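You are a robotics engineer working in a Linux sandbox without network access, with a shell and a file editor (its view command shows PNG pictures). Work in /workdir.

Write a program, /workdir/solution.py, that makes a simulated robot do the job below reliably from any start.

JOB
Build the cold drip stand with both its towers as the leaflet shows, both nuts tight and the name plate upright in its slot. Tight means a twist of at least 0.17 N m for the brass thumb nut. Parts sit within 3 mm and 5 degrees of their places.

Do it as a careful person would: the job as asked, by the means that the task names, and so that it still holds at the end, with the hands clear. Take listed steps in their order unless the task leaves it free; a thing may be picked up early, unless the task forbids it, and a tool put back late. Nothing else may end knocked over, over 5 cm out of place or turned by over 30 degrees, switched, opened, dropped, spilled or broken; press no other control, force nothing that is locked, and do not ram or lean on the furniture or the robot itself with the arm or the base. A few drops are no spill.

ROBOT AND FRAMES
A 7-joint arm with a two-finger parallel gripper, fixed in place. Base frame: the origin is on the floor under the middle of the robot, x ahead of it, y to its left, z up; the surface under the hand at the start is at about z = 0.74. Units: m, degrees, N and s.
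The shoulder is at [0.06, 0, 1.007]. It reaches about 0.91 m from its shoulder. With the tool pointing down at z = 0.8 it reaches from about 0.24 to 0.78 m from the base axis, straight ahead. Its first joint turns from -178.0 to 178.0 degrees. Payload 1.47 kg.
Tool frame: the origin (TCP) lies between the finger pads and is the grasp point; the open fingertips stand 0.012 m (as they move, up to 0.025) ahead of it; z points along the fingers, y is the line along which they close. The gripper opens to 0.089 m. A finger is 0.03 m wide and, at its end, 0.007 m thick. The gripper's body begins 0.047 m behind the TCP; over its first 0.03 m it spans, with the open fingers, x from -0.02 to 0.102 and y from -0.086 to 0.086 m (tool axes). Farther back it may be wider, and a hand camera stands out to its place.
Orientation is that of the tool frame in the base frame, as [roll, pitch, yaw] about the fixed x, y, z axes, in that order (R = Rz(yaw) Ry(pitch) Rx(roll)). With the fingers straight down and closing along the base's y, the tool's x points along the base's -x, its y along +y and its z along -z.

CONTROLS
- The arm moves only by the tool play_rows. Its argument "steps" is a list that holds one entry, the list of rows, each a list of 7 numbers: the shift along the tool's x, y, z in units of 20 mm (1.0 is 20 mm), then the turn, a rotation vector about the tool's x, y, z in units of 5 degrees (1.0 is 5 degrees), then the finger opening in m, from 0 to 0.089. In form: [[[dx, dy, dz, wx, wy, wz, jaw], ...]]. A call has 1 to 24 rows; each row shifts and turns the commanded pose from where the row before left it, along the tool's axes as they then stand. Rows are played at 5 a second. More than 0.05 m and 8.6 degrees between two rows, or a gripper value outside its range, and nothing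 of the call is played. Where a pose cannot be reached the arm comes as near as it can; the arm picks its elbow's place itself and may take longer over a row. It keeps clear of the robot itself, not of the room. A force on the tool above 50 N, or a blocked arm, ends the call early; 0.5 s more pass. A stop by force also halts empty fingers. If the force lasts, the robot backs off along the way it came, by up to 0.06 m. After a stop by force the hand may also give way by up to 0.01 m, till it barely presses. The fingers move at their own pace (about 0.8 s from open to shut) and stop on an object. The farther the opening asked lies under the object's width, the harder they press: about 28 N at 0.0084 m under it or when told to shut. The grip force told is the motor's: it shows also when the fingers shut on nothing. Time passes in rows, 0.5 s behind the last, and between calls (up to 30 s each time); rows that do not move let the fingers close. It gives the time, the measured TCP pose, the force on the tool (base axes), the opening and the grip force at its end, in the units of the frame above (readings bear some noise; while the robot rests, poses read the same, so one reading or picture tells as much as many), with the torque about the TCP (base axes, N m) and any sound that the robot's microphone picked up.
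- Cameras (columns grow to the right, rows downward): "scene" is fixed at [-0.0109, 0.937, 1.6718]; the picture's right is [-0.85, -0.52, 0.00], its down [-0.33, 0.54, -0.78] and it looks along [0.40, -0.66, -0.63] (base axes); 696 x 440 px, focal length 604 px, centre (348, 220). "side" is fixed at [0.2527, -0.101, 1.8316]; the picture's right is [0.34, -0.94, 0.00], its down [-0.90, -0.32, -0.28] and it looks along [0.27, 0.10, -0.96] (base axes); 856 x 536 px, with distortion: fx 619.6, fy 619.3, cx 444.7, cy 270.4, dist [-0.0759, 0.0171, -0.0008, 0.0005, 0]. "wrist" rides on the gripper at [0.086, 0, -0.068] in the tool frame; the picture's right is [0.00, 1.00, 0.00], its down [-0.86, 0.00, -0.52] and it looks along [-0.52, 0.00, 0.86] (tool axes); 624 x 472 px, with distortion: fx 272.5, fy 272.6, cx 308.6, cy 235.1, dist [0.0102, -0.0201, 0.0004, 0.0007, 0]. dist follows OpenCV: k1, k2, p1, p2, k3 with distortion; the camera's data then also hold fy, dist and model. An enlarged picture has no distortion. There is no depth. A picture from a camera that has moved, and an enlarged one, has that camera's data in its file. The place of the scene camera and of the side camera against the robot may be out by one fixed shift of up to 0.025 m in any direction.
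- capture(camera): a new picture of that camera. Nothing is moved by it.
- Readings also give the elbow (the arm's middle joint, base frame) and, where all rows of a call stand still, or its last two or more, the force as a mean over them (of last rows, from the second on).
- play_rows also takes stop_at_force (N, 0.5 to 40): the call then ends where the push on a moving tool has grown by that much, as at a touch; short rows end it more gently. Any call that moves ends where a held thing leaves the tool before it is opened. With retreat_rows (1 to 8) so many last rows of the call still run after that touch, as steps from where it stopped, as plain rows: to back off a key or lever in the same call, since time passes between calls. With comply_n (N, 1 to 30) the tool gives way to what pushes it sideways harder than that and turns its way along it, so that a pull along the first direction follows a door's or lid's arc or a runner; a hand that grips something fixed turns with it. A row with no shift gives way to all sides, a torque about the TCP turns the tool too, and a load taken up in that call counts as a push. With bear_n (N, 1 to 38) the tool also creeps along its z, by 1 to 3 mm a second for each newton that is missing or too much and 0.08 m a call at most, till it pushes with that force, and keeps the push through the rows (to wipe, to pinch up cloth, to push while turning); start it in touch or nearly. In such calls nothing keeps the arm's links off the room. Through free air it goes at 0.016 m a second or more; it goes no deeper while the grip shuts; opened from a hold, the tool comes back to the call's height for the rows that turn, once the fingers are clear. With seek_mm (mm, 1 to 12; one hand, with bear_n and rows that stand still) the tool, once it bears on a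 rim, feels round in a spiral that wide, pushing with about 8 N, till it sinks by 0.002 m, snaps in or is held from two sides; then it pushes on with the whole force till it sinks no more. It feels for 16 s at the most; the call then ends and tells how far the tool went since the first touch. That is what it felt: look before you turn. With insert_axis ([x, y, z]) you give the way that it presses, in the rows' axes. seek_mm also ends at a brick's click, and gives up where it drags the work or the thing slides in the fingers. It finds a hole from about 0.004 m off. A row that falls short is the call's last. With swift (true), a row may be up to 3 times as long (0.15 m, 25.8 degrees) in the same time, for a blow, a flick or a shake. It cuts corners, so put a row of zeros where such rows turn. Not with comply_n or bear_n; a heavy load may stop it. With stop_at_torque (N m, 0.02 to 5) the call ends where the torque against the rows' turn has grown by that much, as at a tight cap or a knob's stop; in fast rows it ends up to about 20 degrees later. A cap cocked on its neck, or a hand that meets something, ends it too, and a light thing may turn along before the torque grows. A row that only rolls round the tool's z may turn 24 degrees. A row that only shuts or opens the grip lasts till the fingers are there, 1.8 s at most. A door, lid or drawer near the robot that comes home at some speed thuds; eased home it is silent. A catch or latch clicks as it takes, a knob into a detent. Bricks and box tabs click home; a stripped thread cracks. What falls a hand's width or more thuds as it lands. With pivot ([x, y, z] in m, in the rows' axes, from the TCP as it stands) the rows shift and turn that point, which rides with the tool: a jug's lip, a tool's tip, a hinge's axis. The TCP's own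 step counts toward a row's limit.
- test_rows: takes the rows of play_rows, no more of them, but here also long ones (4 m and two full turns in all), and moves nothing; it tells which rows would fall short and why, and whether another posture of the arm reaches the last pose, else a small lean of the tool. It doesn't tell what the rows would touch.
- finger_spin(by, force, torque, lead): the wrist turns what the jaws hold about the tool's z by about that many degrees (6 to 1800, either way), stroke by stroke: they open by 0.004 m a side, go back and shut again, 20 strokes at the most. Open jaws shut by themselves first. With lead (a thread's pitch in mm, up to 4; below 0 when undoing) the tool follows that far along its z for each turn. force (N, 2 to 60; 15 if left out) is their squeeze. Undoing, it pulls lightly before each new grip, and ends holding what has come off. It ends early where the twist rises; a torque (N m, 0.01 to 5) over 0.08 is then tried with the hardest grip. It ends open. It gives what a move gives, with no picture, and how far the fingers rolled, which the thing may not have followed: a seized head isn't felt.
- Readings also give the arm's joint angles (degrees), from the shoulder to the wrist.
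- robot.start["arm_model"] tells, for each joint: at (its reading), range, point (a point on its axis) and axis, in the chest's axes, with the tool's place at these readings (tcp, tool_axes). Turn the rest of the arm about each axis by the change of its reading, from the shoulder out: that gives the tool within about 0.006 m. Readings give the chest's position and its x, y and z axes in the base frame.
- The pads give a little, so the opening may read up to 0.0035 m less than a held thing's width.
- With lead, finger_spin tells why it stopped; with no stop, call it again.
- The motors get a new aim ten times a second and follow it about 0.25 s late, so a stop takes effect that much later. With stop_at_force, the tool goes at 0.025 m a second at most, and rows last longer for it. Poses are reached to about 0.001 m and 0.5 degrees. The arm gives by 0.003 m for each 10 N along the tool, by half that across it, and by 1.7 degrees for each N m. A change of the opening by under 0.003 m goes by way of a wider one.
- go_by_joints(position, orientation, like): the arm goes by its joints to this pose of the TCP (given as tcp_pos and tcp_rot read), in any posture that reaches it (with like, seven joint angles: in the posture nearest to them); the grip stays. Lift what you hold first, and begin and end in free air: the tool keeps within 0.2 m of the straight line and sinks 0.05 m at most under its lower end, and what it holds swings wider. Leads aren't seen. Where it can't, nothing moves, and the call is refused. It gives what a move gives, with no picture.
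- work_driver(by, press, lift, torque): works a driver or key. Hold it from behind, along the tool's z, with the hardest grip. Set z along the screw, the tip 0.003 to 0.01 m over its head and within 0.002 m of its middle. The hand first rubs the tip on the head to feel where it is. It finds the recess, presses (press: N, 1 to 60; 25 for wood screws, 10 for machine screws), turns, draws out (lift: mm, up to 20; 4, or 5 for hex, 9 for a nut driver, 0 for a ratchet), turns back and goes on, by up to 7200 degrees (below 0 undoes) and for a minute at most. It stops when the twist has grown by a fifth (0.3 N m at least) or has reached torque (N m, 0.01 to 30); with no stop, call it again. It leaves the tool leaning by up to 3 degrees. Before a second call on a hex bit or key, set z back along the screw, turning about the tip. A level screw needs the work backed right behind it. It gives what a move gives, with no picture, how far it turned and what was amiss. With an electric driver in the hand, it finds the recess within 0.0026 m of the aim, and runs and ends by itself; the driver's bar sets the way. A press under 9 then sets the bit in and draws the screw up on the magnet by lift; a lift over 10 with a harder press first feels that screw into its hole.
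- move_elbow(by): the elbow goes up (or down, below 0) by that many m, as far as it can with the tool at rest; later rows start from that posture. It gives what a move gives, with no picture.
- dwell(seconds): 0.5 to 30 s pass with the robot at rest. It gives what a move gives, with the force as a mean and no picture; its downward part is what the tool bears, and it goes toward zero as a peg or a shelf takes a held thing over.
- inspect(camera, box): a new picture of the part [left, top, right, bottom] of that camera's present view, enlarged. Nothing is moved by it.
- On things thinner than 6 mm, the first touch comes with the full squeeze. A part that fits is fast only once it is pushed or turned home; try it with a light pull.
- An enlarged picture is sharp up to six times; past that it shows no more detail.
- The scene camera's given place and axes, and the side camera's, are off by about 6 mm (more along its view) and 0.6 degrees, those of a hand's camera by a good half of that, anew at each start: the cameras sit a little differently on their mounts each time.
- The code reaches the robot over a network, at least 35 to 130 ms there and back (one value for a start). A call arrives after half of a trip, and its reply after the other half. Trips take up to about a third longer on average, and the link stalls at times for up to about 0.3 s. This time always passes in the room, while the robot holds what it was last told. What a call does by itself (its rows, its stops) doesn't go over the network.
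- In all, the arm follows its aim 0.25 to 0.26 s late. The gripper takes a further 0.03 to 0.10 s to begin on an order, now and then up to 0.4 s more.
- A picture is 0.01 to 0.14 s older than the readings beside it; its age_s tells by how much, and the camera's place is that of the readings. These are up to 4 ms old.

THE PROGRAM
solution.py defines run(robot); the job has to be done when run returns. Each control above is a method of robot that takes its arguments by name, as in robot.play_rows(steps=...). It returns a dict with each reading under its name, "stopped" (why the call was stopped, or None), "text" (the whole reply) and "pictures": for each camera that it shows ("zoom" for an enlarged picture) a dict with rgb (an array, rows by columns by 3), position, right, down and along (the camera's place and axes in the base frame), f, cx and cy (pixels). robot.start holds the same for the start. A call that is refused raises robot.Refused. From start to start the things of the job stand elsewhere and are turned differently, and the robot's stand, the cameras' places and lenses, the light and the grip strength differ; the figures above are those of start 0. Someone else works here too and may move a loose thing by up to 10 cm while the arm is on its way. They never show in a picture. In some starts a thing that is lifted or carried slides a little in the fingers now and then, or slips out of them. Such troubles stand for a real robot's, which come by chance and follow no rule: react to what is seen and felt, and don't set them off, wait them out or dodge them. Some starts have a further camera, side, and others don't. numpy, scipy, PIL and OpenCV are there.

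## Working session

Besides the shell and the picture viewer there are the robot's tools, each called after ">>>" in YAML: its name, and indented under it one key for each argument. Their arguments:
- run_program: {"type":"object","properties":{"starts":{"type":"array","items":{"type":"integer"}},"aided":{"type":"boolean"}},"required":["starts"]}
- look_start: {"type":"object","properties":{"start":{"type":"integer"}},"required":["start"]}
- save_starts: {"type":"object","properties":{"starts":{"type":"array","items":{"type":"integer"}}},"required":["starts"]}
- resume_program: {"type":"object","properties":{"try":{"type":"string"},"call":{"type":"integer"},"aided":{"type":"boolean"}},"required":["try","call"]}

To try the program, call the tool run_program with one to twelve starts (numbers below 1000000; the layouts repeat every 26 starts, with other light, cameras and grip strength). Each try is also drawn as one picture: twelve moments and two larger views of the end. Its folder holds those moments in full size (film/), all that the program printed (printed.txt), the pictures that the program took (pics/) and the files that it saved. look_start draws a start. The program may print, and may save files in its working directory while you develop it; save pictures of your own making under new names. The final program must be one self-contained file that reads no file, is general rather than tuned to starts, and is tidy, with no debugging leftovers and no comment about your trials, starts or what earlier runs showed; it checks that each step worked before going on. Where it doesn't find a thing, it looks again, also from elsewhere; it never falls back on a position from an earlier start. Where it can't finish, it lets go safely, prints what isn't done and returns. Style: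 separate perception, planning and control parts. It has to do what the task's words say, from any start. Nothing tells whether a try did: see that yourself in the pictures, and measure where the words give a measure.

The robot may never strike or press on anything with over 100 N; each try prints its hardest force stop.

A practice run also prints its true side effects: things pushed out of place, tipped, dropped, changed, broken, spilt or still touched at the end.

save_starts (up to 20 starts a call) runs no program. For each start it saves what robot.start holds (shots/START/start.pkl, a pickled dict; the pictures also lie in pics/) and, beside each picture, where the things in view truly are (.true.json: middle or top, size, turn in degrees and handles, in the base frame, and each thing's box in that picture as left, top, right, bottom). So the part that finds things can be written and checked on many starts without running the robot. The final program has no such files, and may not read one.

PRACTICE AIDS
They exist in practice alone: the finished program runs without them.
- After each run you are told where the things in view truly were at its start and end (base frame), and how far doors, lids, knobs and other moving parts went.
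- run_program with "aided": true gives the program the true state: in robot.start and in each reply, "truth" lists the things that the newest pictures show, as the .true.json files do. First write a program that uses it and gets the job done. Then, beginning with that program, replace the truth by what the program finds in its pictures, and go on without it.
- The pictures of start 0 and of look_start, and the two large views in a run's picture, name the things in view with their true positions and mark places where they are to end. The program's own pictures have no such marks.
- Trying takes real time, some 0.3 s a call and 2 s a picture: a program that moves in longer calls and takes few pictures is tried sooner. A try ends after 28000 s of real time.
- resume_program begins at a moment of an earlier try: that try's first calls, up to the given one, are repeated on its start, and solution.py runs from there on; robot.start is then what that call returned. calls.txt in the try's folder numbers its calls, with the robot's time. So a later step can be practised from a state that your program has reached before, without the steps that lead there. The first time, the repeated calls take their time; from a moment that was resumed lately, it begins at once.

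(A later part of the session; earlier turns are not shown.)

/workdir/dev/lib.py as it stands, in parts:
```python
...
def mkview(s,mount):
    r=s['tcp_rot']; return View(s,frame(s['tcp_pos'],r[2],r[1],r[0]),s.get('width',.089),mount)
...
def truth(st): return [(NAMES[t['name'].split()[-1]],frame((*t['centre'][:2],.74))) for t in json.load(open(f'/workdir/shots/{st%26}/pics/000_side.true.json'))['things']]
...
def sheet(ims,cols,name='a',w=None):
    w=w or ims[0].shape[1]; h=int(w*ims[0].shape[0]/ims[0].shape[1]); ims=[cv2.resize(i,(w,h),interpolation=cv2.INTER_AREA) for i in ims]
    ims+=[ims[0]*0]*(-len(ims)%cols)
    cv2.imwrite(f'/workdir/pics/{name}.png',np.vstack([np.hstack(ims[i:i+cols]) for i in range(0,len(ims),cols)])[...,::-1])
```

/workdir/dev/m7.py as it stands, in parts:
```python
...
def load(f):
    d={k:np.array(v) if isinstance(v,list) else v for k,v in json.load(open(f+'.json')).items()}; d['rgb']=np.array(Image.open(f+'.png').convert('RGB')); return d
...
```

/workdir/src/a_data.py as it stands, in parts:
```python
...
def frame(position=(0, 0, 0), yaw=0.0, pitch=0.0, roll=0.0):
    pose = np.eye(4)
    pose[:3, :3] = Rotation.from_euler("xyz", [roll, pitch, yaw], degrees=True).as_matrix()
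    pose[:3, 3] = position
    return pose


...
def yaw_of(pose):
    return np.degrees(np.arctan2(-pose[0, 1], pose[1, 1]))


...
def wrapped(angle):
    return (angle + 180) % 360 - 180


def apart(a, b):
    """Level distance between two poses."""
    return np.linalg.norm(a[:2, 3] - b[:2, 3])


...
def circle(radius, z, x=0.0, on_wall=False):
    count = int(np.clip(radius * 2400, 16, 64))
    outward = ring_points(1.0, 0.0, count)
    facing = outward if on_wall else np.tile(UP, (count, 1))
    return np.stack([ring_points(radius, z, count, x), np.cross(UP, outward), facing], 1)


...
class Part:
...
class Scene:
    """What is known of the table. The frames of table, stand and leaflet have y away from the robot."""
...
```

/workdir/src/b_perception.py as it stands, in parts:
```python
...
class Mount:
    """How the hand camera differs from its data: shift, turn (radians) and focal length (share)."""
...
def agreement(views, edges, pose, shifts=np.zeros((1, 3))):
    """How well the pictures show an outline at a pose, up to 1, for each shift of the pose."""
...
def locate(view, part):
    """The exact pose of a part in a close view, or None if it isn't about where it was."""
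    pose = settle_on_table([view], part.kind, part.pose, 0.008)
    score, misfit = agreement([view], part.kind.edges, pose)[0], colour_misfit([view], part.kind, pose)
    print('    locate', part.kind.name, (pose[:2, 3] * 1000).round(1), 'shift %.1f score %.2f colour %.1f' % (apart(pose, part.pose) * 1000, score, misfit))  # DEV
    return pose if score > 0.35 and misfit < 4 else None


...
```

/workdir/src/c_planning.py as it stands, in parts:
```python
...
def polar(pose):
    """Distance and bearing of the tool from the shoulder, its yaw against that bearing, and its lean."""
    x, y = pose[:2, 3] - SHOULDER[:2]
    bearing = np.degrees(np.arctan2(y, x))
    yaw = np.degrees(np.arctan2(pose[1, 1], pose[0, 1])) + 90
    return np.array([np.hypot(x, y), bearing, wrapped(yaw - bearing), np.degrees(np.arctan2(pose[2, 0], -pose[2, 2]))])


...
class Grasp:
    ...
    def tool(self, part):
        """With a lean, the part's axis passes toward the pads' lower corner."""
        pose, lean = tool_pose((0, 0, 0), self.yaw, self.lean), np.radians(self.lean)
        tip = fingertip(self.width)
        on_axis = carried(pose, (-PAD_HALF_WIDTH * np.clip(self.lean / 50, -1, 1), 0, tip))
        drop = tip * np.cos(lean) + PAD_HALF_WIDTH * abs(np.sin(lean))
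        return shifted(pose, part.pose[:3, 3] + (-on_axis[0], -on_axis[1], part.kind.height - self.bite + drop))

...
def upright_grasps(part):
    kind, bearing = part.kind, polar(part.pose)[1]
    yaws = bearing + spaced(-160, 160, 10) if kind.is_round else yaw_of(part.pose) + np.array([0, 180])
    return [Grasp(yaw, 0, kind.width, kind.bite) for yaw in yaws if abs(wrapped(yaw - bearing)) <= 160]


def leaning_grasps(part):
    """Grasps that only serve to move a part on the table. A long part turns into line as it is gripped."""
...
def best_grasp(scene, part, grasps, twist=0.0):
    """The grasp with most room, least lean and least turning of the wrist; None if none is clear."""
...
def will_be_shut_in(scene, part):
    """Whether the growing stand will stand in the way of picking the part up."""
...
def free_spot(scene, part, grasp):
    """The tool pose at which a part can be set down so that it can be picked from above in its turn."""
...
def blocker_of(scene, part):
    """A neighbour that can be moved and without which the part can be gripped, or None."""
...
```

```bash
cd /workdir; cat > dev/p6.py <<'E'
exec(open('/workdir/dev/lib.py').read())
scs=pickle.load(open('dev/scenes.pkl','rb')); K={k.name:k for k in LEAFLET_ORDER}
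for st in range(6):
    table,size,stand,L,parts=scs[st]
    sc=Scene(table,size,stand,L,[Part(K[n],p) for n,p in parts]); t0=time.time()
    print('start',st,'stand',polar(stand)[:2],yaw_of(stand),'leaflet in stand',(np.linalg.inv(stand)@L)[:2,3])
    shut=[p for p in sc.loose if will_be_shut_in(sc,p)]
    print('  shut in',[(p.kind.name,(np.linalg.inv(stand)@p.pose)[:2,3].round(2)) for p in shut],'t %.1f'%(time.time()-t0))
    for k in LEAFLET_ORDER:
        for seat in k.seats:
            t0=time.time()
            p=[p for p in sc.loose if p.kind is k][0]
            g=best_grasp(sc,p,upright_grasps(p))
            if g is None:
                g=best_grasp(sc,p,leaning_grasps(p))
                spot=free_spot(sc,p,g) if g else None
                print('  ',k.name,'r %.2f'%polar(p.pose)[0],(np.linalg.inv(stand)@p.pose)[:2,3],g and (round(wrapped(g.yaw-polar(p.pose)[1])),g.lean),'spot',spot is not None and polar(spot),'t %.1f'%(time.time()-t0), 'blocker', g is None and blocker_of(sc,p))
            elif time.time()-t0>1: print('   slow',k.name,time.time()-t0)
            sc.loose.remove(p); sc.built.append((k,seat))
E
python3 dev/p6.py
```

```text
start 0 stand [0.46 2.53] -89.92176153593194 leaflet in stand [0.02 0.19]
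  shut in [] t 2.7
   carafe r 0.73 [0.34 0.2 ] (0, 10) spot [  0.67 -26.78   0.    10.  ] t 0.6 blocker False
   tank lid r 0.76 [-0.43  0.16] (0, 20) spot [ 0.68 38.9   0.   20.  ] t 0.5 blocker False
start 1 stand [0.46 8.78] -90.00552199664692 leaflet in stand [0.01 0.19]
  shut in [('tank lid', array([-0.18,  0.12]))] t 3.9
   carafe r 0.71 [-0.51 -0.05] (0, 10) spot [ 0.68 55.51  0.   10.  ] t 0.6 blocker False
   water tank r 0.81 [-0.42  0.18] (0, 30) spot [ 0.67 36.35  0.   30.  ] t 0.6 blocker False
start 2 stand [ 0.53 51.86] -45.025457855396034 leaflet in stand [0.01 0.19]
  shut in [('tank lid', array([-0.13,  0.12])), ('thumb nut', array([0.1 , 0.08]))] t 6.2
   column r 0.83 [-0.28  0.23] (-15, 38) spot [  0.67  70.69 -15.14  38.  ] t 0.6 blocker False
   thumb nut r 0.61 [0.1  0.08] (0, -10) spot [  0.62  33.55   0.   -10.  ] t 1.9 blocker False
   brew glass r 0.85 [-0.37  0.21] (0, 38) spot [ 0.66 78.91  0.   38.  ] t 0.8 blocker False
   tank lid r 0.67 [-0.13  0.12] (75, -20) spot [  0.67  69.26  74.76 -20.  ] t 2.0 blocker False
   tank lid r 0.78 [0.37 0.19] (0, 20) spot [ 0.67 23.95  0.   20.  ] t 0.6 blocker False
start 3 stand [ 0.53 35.42] -45.17818590006118 leaflet in stand [-0.01  0.18]
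  shut in [('brew glass', array([0.34, 0.23]))] t 4.0
   thumb nut r 0.75 [0.26 0.13] (30, 10) spot [ 0.55 13.63 30.07 10.  ] t 0.8 blocker False
   brew glass r 0.87 [0.34 0.23] (15, 50) spot [ 0.67 -3.35 15.15 50.  ] t 0.6 blocker False
   tank lid r 0.78 [-0.39  0.19] (0, 20) spot [ 0.67 66.78 -0.   20.  ] t 0.5 blocker False
start 4 stand [ 0.52 46.35] -44.98740813905456 leaflet in stand [-0.04  0.16]
  shut in [] t 3.9
   water tank r 0.74 [0.27 0.17] (0, 10) spot [ 0.68 22.52  0.   10.  ] t 0.6 blocker False
start 5 stand [ 0.58 36.17] -45.174004822934734 leaflet in stand [0.08 0.21]
  shut in [('thumb nut', array([-0.  ,  0.13])), ('water tank', array([-0.16,  0.14]))] t 4.8
   name plate r 0.74 [0.09 0.14] (-52, 10) spot [  0.62   5.71 -52.31  10.  ] t 0.1 blocker False
   carafe r 0.77 [0.19 0.15] (0, 20) spot [ 0.63  6.84  0.   20.  ] t 0.5 blocker False
   thumb nut r 0.71 [-0.    0.13] (-45, 10) spot [  0.46  25.81 -45.12  10.  ] t 1.2 blocker False
   brew glass r 0.74 [0.38 0.  ] (0, 10) spot [ 0.68  7.62 -0.   10.  ] t 0.5 blocker False
   drip valve r 0.73 [-0.37  0.1 ] (0, 10) spot [ 0.67 66.58  0.   10.  ] t 0.6 blocker False
   water tank r 0.72 [-0.16  0.14] (0, 10) spot [ 0.67 66.58  0.   10.  ] t 0.7 blocker False
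   tank lid r 0.72 [ 0.45 -0.09] (0, 10) spot [ 0.67 -4.26  0.   10.  ] t 0.5 blocker False
```

View /workdir/pics/a.png

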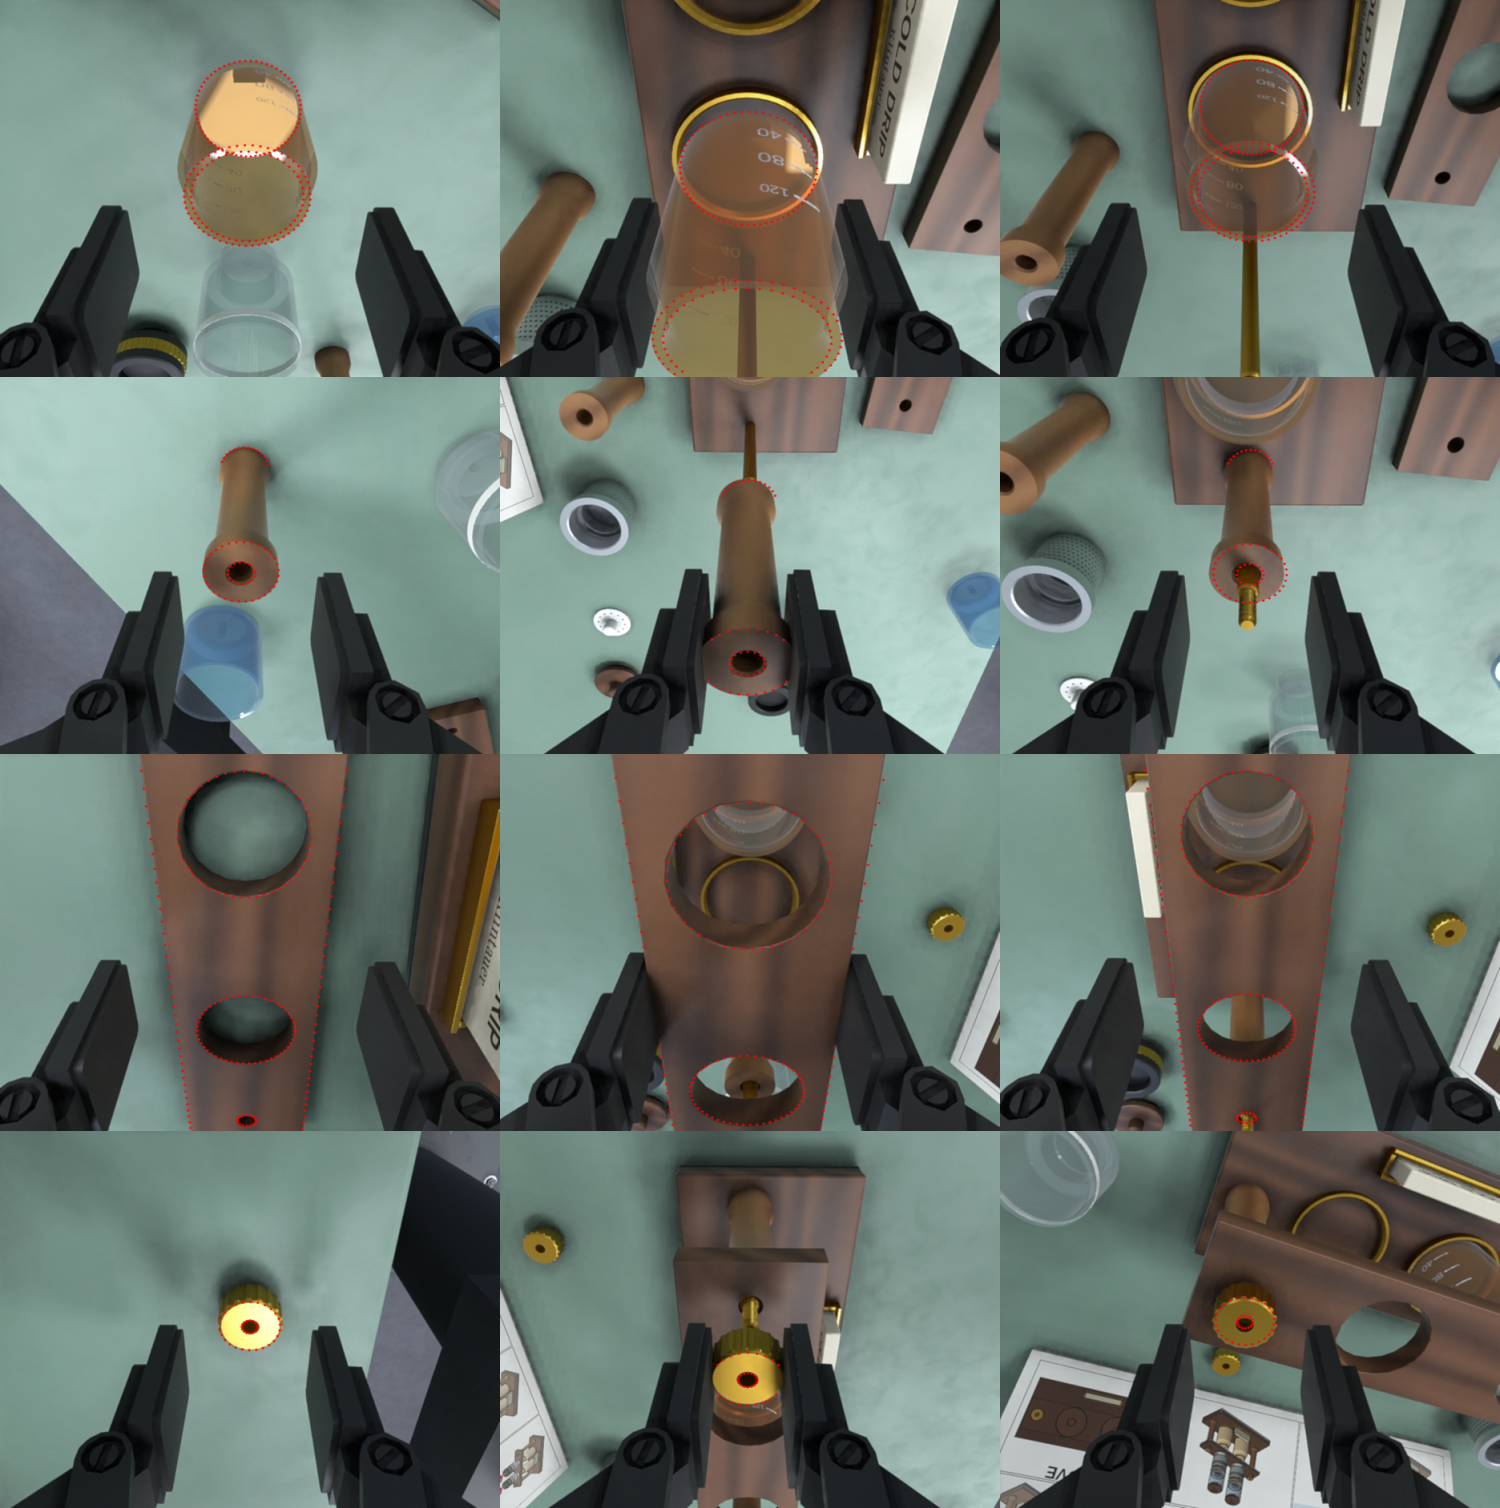

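View /workdir/pics/b.png

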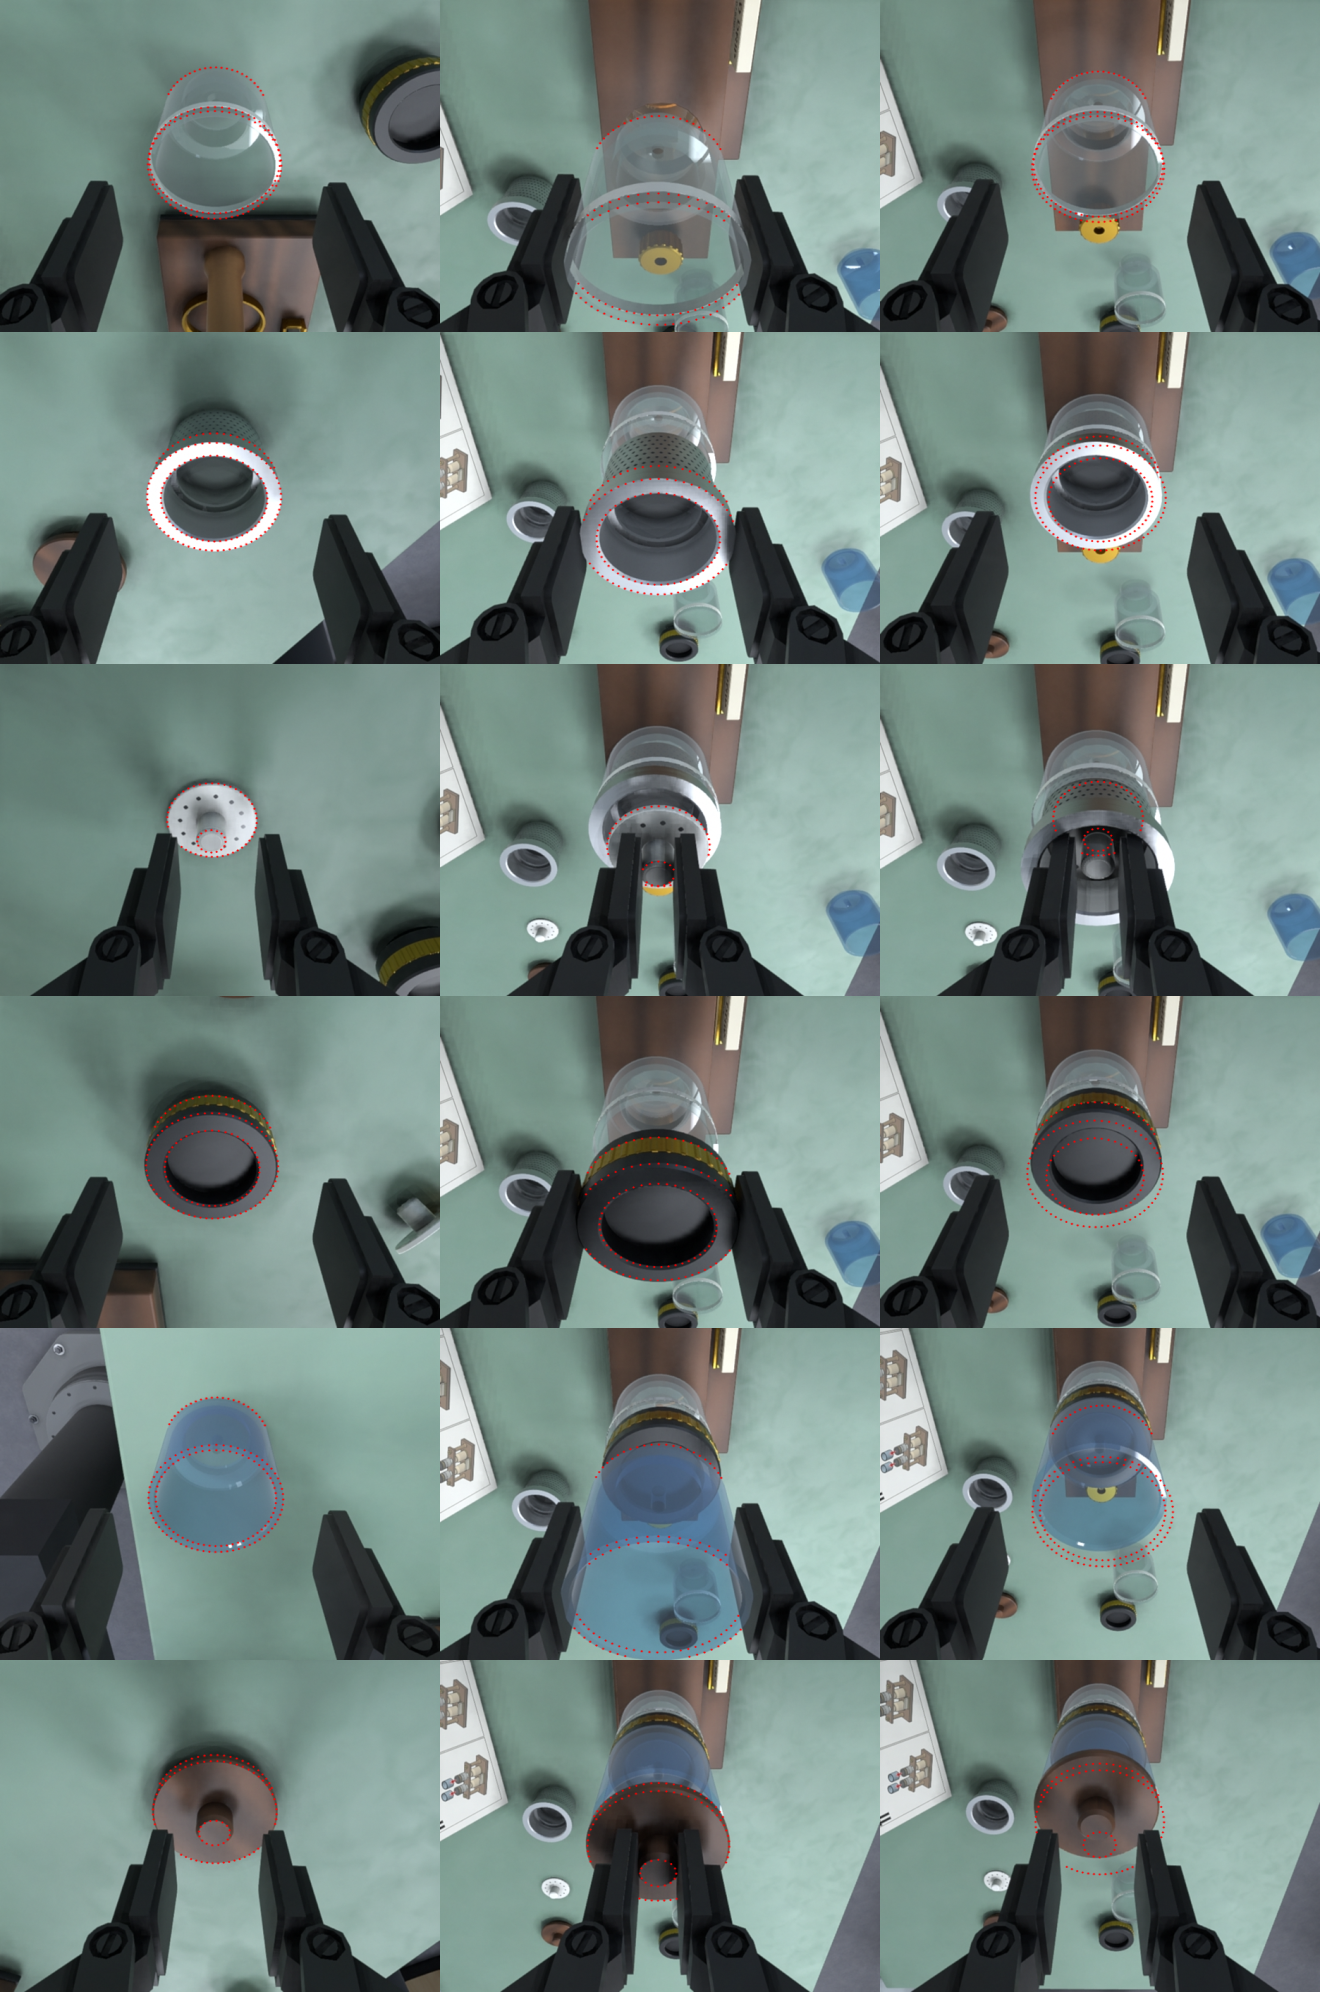

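```bash
cd /workdir; cat > dev/p7.py <<'E'
exec(open('/workdir/dev/lib.py').read())
import matplotlib; 
E
cat > dev/p7.py <<'E'
exec(open('/workdir/dev/lib.py').read())
cal=pickle.load(open('dev/cal008.pkl','rb')); scs=pickle.load(open('dev/scenes.pkl','rb'))
S=pickle.load(open('runs/011_start0/shots.pkl','rb'))
table,size,stand,L,parts=scs[0]; K={k.name:k for k in LEAFLET_ORDER}
sc=Scene(table,size,stand,L,[Part(K[n],p) for n,p in parts]); m=Mount(cal[0][4])
kinds=[PLATE,CARAFE,COLUMN,COLUMN,SHELF,NUT,NUT,GLASS,BASKET,DISC,VALVE,TANK,LID]
T=truth(0)
for i,k in enumerate(kinds):
    if not k.is_round: continue
    V=[mkview(s,m) for s in S[5*i:5*i+3]]
    part=min([p for p in sc.loose if p.kind is k],key=lambda p:apart(p.pose,V[0].tool))
    pose=locate(V[0],part)
    h=np.linalg.inv(V[1].tool)@pose; hold=frame((h[0,3],0,h[2,3]),roll=180)
    rs=np.arange(.002,.0305,.0001); zs=np.arange(-.002,k.height+.004,.00025)
    for wall in (False,True):
        M=np.zeros((len(rs),len(zs)))
        for a,r in enumerate(rs):
            e=circle(r,0,on_wall=wall); sh=np.c_[0*zs,0*zs,zs]
            M[a]=(agreement([V[0]],e,pose,sh)+agreement([V[1]],e,V[1].tool@hold,sh)+agreement([V[2]],e,V[2].tool@hold,sh))/3
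        pk=np.argwhere((M==ndimage.maximum_filter(M,(13,9)))&(M>.55)); pk=pk[np.argsort(-M[tuple(pk.T)])][:7]
        print(' ',k.name,'wall' if wall else 'top ',' '.join('(r%.1f z%.1f %.2f)'%(rs[a]*1e3,zs[b]*1e3,M[a,b]) for a,b in pk))
ims=[S[36]['rgb'],S[26]['rgb'],S[1]['rgb'],S[56]['rgb']]
sheet(ims,2,'a')
E
python3 dev/p7.py
```

```text
    locate carafe [526.2 248.6] shift 0.1 score 0.82 colour 1.2
  carafe top  (r23.1 z74.8 0.82) (r26.8 z-1.0 0.73) (r20.7 z75.0 0.69) (r27.8 z1.3 0.68) (r25.7 z4.0 0.67) (r24.9 z1.5 0.57) (r22.0 z76.2 0.56)
  carafe wall (r28.0 z1.7 0.82) (r20.4 z74.5 0.74) (r25.2 z2.5 0.72) (r22.9 z74.5 0.70) (r29.0 z10.8 0.55)
    locate column [359.9 401.2] shift 1.2 score 0.85 colour 1.3
  column top  (r4.5 z95.2 0.97) (r5.6 z96.0 0.91) (r14.0 z96.0 0.89)
  column wall (r4.6 z95.2 0.98) (r15.0 z3.5 0.83) (r13.4 z-1.5 0.82) (r14.6 z96.8 0.59)
    locate column [614.1 102.5] shift 0.4 score 0.77 colour 0.4
  column top  (r4.5 z95.2 0.94) (r13.9 z96.2 0.81) (r5.6 z96.5 0.70) (r14.6 z2.8 0.57)
  column wall (r4.4 z95.2 0.97) (r13.4 z-1.5 0.96)
    locate thumb nut [ 284.5 -151.2] shift 1.3 score 0.94 colour 2.8
  thumb nut top  (r3.3 z15.8 0.99) (r11.0 z15.5 0.95) (r15.6 z10.5 0.57)
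  thumb nut wall (r3.4 z15.8 0.99) (r10.6 z15.3 0.98) (r7.9 z11.0 0.79) (r11.6 z4.0 0.77) (r10.7 z2.8 0.76) (r7.5 z-2.0 0.58) (r5.1 z7.2 0.56)
    locate thumb nut [661.3 -55.4] shift 1.7 score 0.91 colour 1.5
  thumb nut top  (r3.3 z15.8 0.99) (r10.6 z15.8 0.90) (r12.1 z14.5 0.64) (r15.9 z10.2 0.60)
  thumb nut wall (r3.3 z15.8 0.99) (r10.6 z15.8 0.90) (r11.3 z4.0 0.78) (r10.1 z2.0 0.71) (r6.9 z-2.0 0.57)
    locate brew glass [ 522.4 -197.2] shift 1.5 score 0.83 colour 0.4
  brew glass top  (r28.4 z60.2 0.89) (r28.3 z68.2 0.80) (r28.3 z64.5 0.80) (r26.6 z61.8 0.73) (r30.2 z62.8 0.67) (r26.5 z66.0 0.62) (r25.1 z67.0 0.55)
  brew glass wall (r28.2 z59.8 0.73) (r27.7 z63.5 0.63) (r27.7 z67.5 0.57) (r28.2 z21.5 0.56)
    locate filter basket [ 369.7 -403.8] shift 1.4 score 0.95 colour 1.5
  filter basket top  (r21.4 z43.2 0.96) (r28.2 z44.5 0.95) (r22.2 z44.8 0.94) (r17.1 z26.3 0.65) (r25.4 z39.5 0.58) (r28.2 z37.0 0.58) (r24.5 z47.8 0.57)
  filter basket wall (r21.7 z43.8 0.94) (r22.5 z45.2 0.93) (r21.0 z42.2 0.89) (r28.0 z44.0 0.85) (r24.8 z4.8 0.78) (r28.0 z36.5 0.66) (r17.6 z35.0 0.59)
    locate spreader disc [ 535.7 -293. ] shift 1.8 score 0.86 colour 0.3
  spreader disc top  (r20.4 z3.8 0.88) (r4.7 z18.0 0.74) (r6.1 z16.8 0.62) (r21.6 z6.0 0.57)
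  spreader disc wall (r20.1 z1.5 0.87) (r20.4 z4.0 0.86) (r4.3 z17.5 0.74) (r17.3 z-1.8 0.69) (r4.9 z14.8 0.65) (r6.5 z3.8 0.61)
    locate drip valve [ 412.6 -201. ] shift 1.2 score 0.86 colour 1.0
  drip valve top  (r19.0 z28.7 0.87) (r27.9 z28.7 0.87) (r27.0 z29.8 0.82) (r30.2 z27.0 0.66) (r15.8 z22.0 0.62) (r28.2 z9.8 0.60) (r27.1 z22.0 0.59)
  drip valve wall (r27.8 z13.8 0.82) (r27.5 z8.0 0.78) (r19.3 z29.2 0.76) (r26.3 z10.8 0.75) (r27.3 z27.8 0.69) (r27.5 z22.8 0.68) (r29.2 z25.5 0.63)
    locate water tank [285.9 305.2] shift 1.1 score 0.80 colour 0.2
  water tank top  (r28.2 z58.2 0.78) (r26.8 z59.2 0.68) (r25.1 z12.2 0.64) (r25.1 z57.2 0.60) (r28.1 z10.0 0.55)
  water tank wall (r28.2 z10.5 0.78) (r24.9 z11.8 0.68)
    locate tank lid [ 403.  -293.9] shift 1.1 score 0.88 colour 0.9
  tank lid top  (r28.1 z11.2 0.88) (r27.2 z12.2 0.84) (r6.4 z24.2 0.77) (r8.2 z22.5 0.59) (r26.9 z4.5 0.56)
  tank lid wall (r6.5 z24.2 0.90) (r28.0 z7.5 0.82) (r28.2 z11.2 0.80) (r27.4 z12.8 0.76) (r25.5 z2.0 0.76) (r4.3 z10.8 0.76) (r8.3 z4.8 0.76)
```

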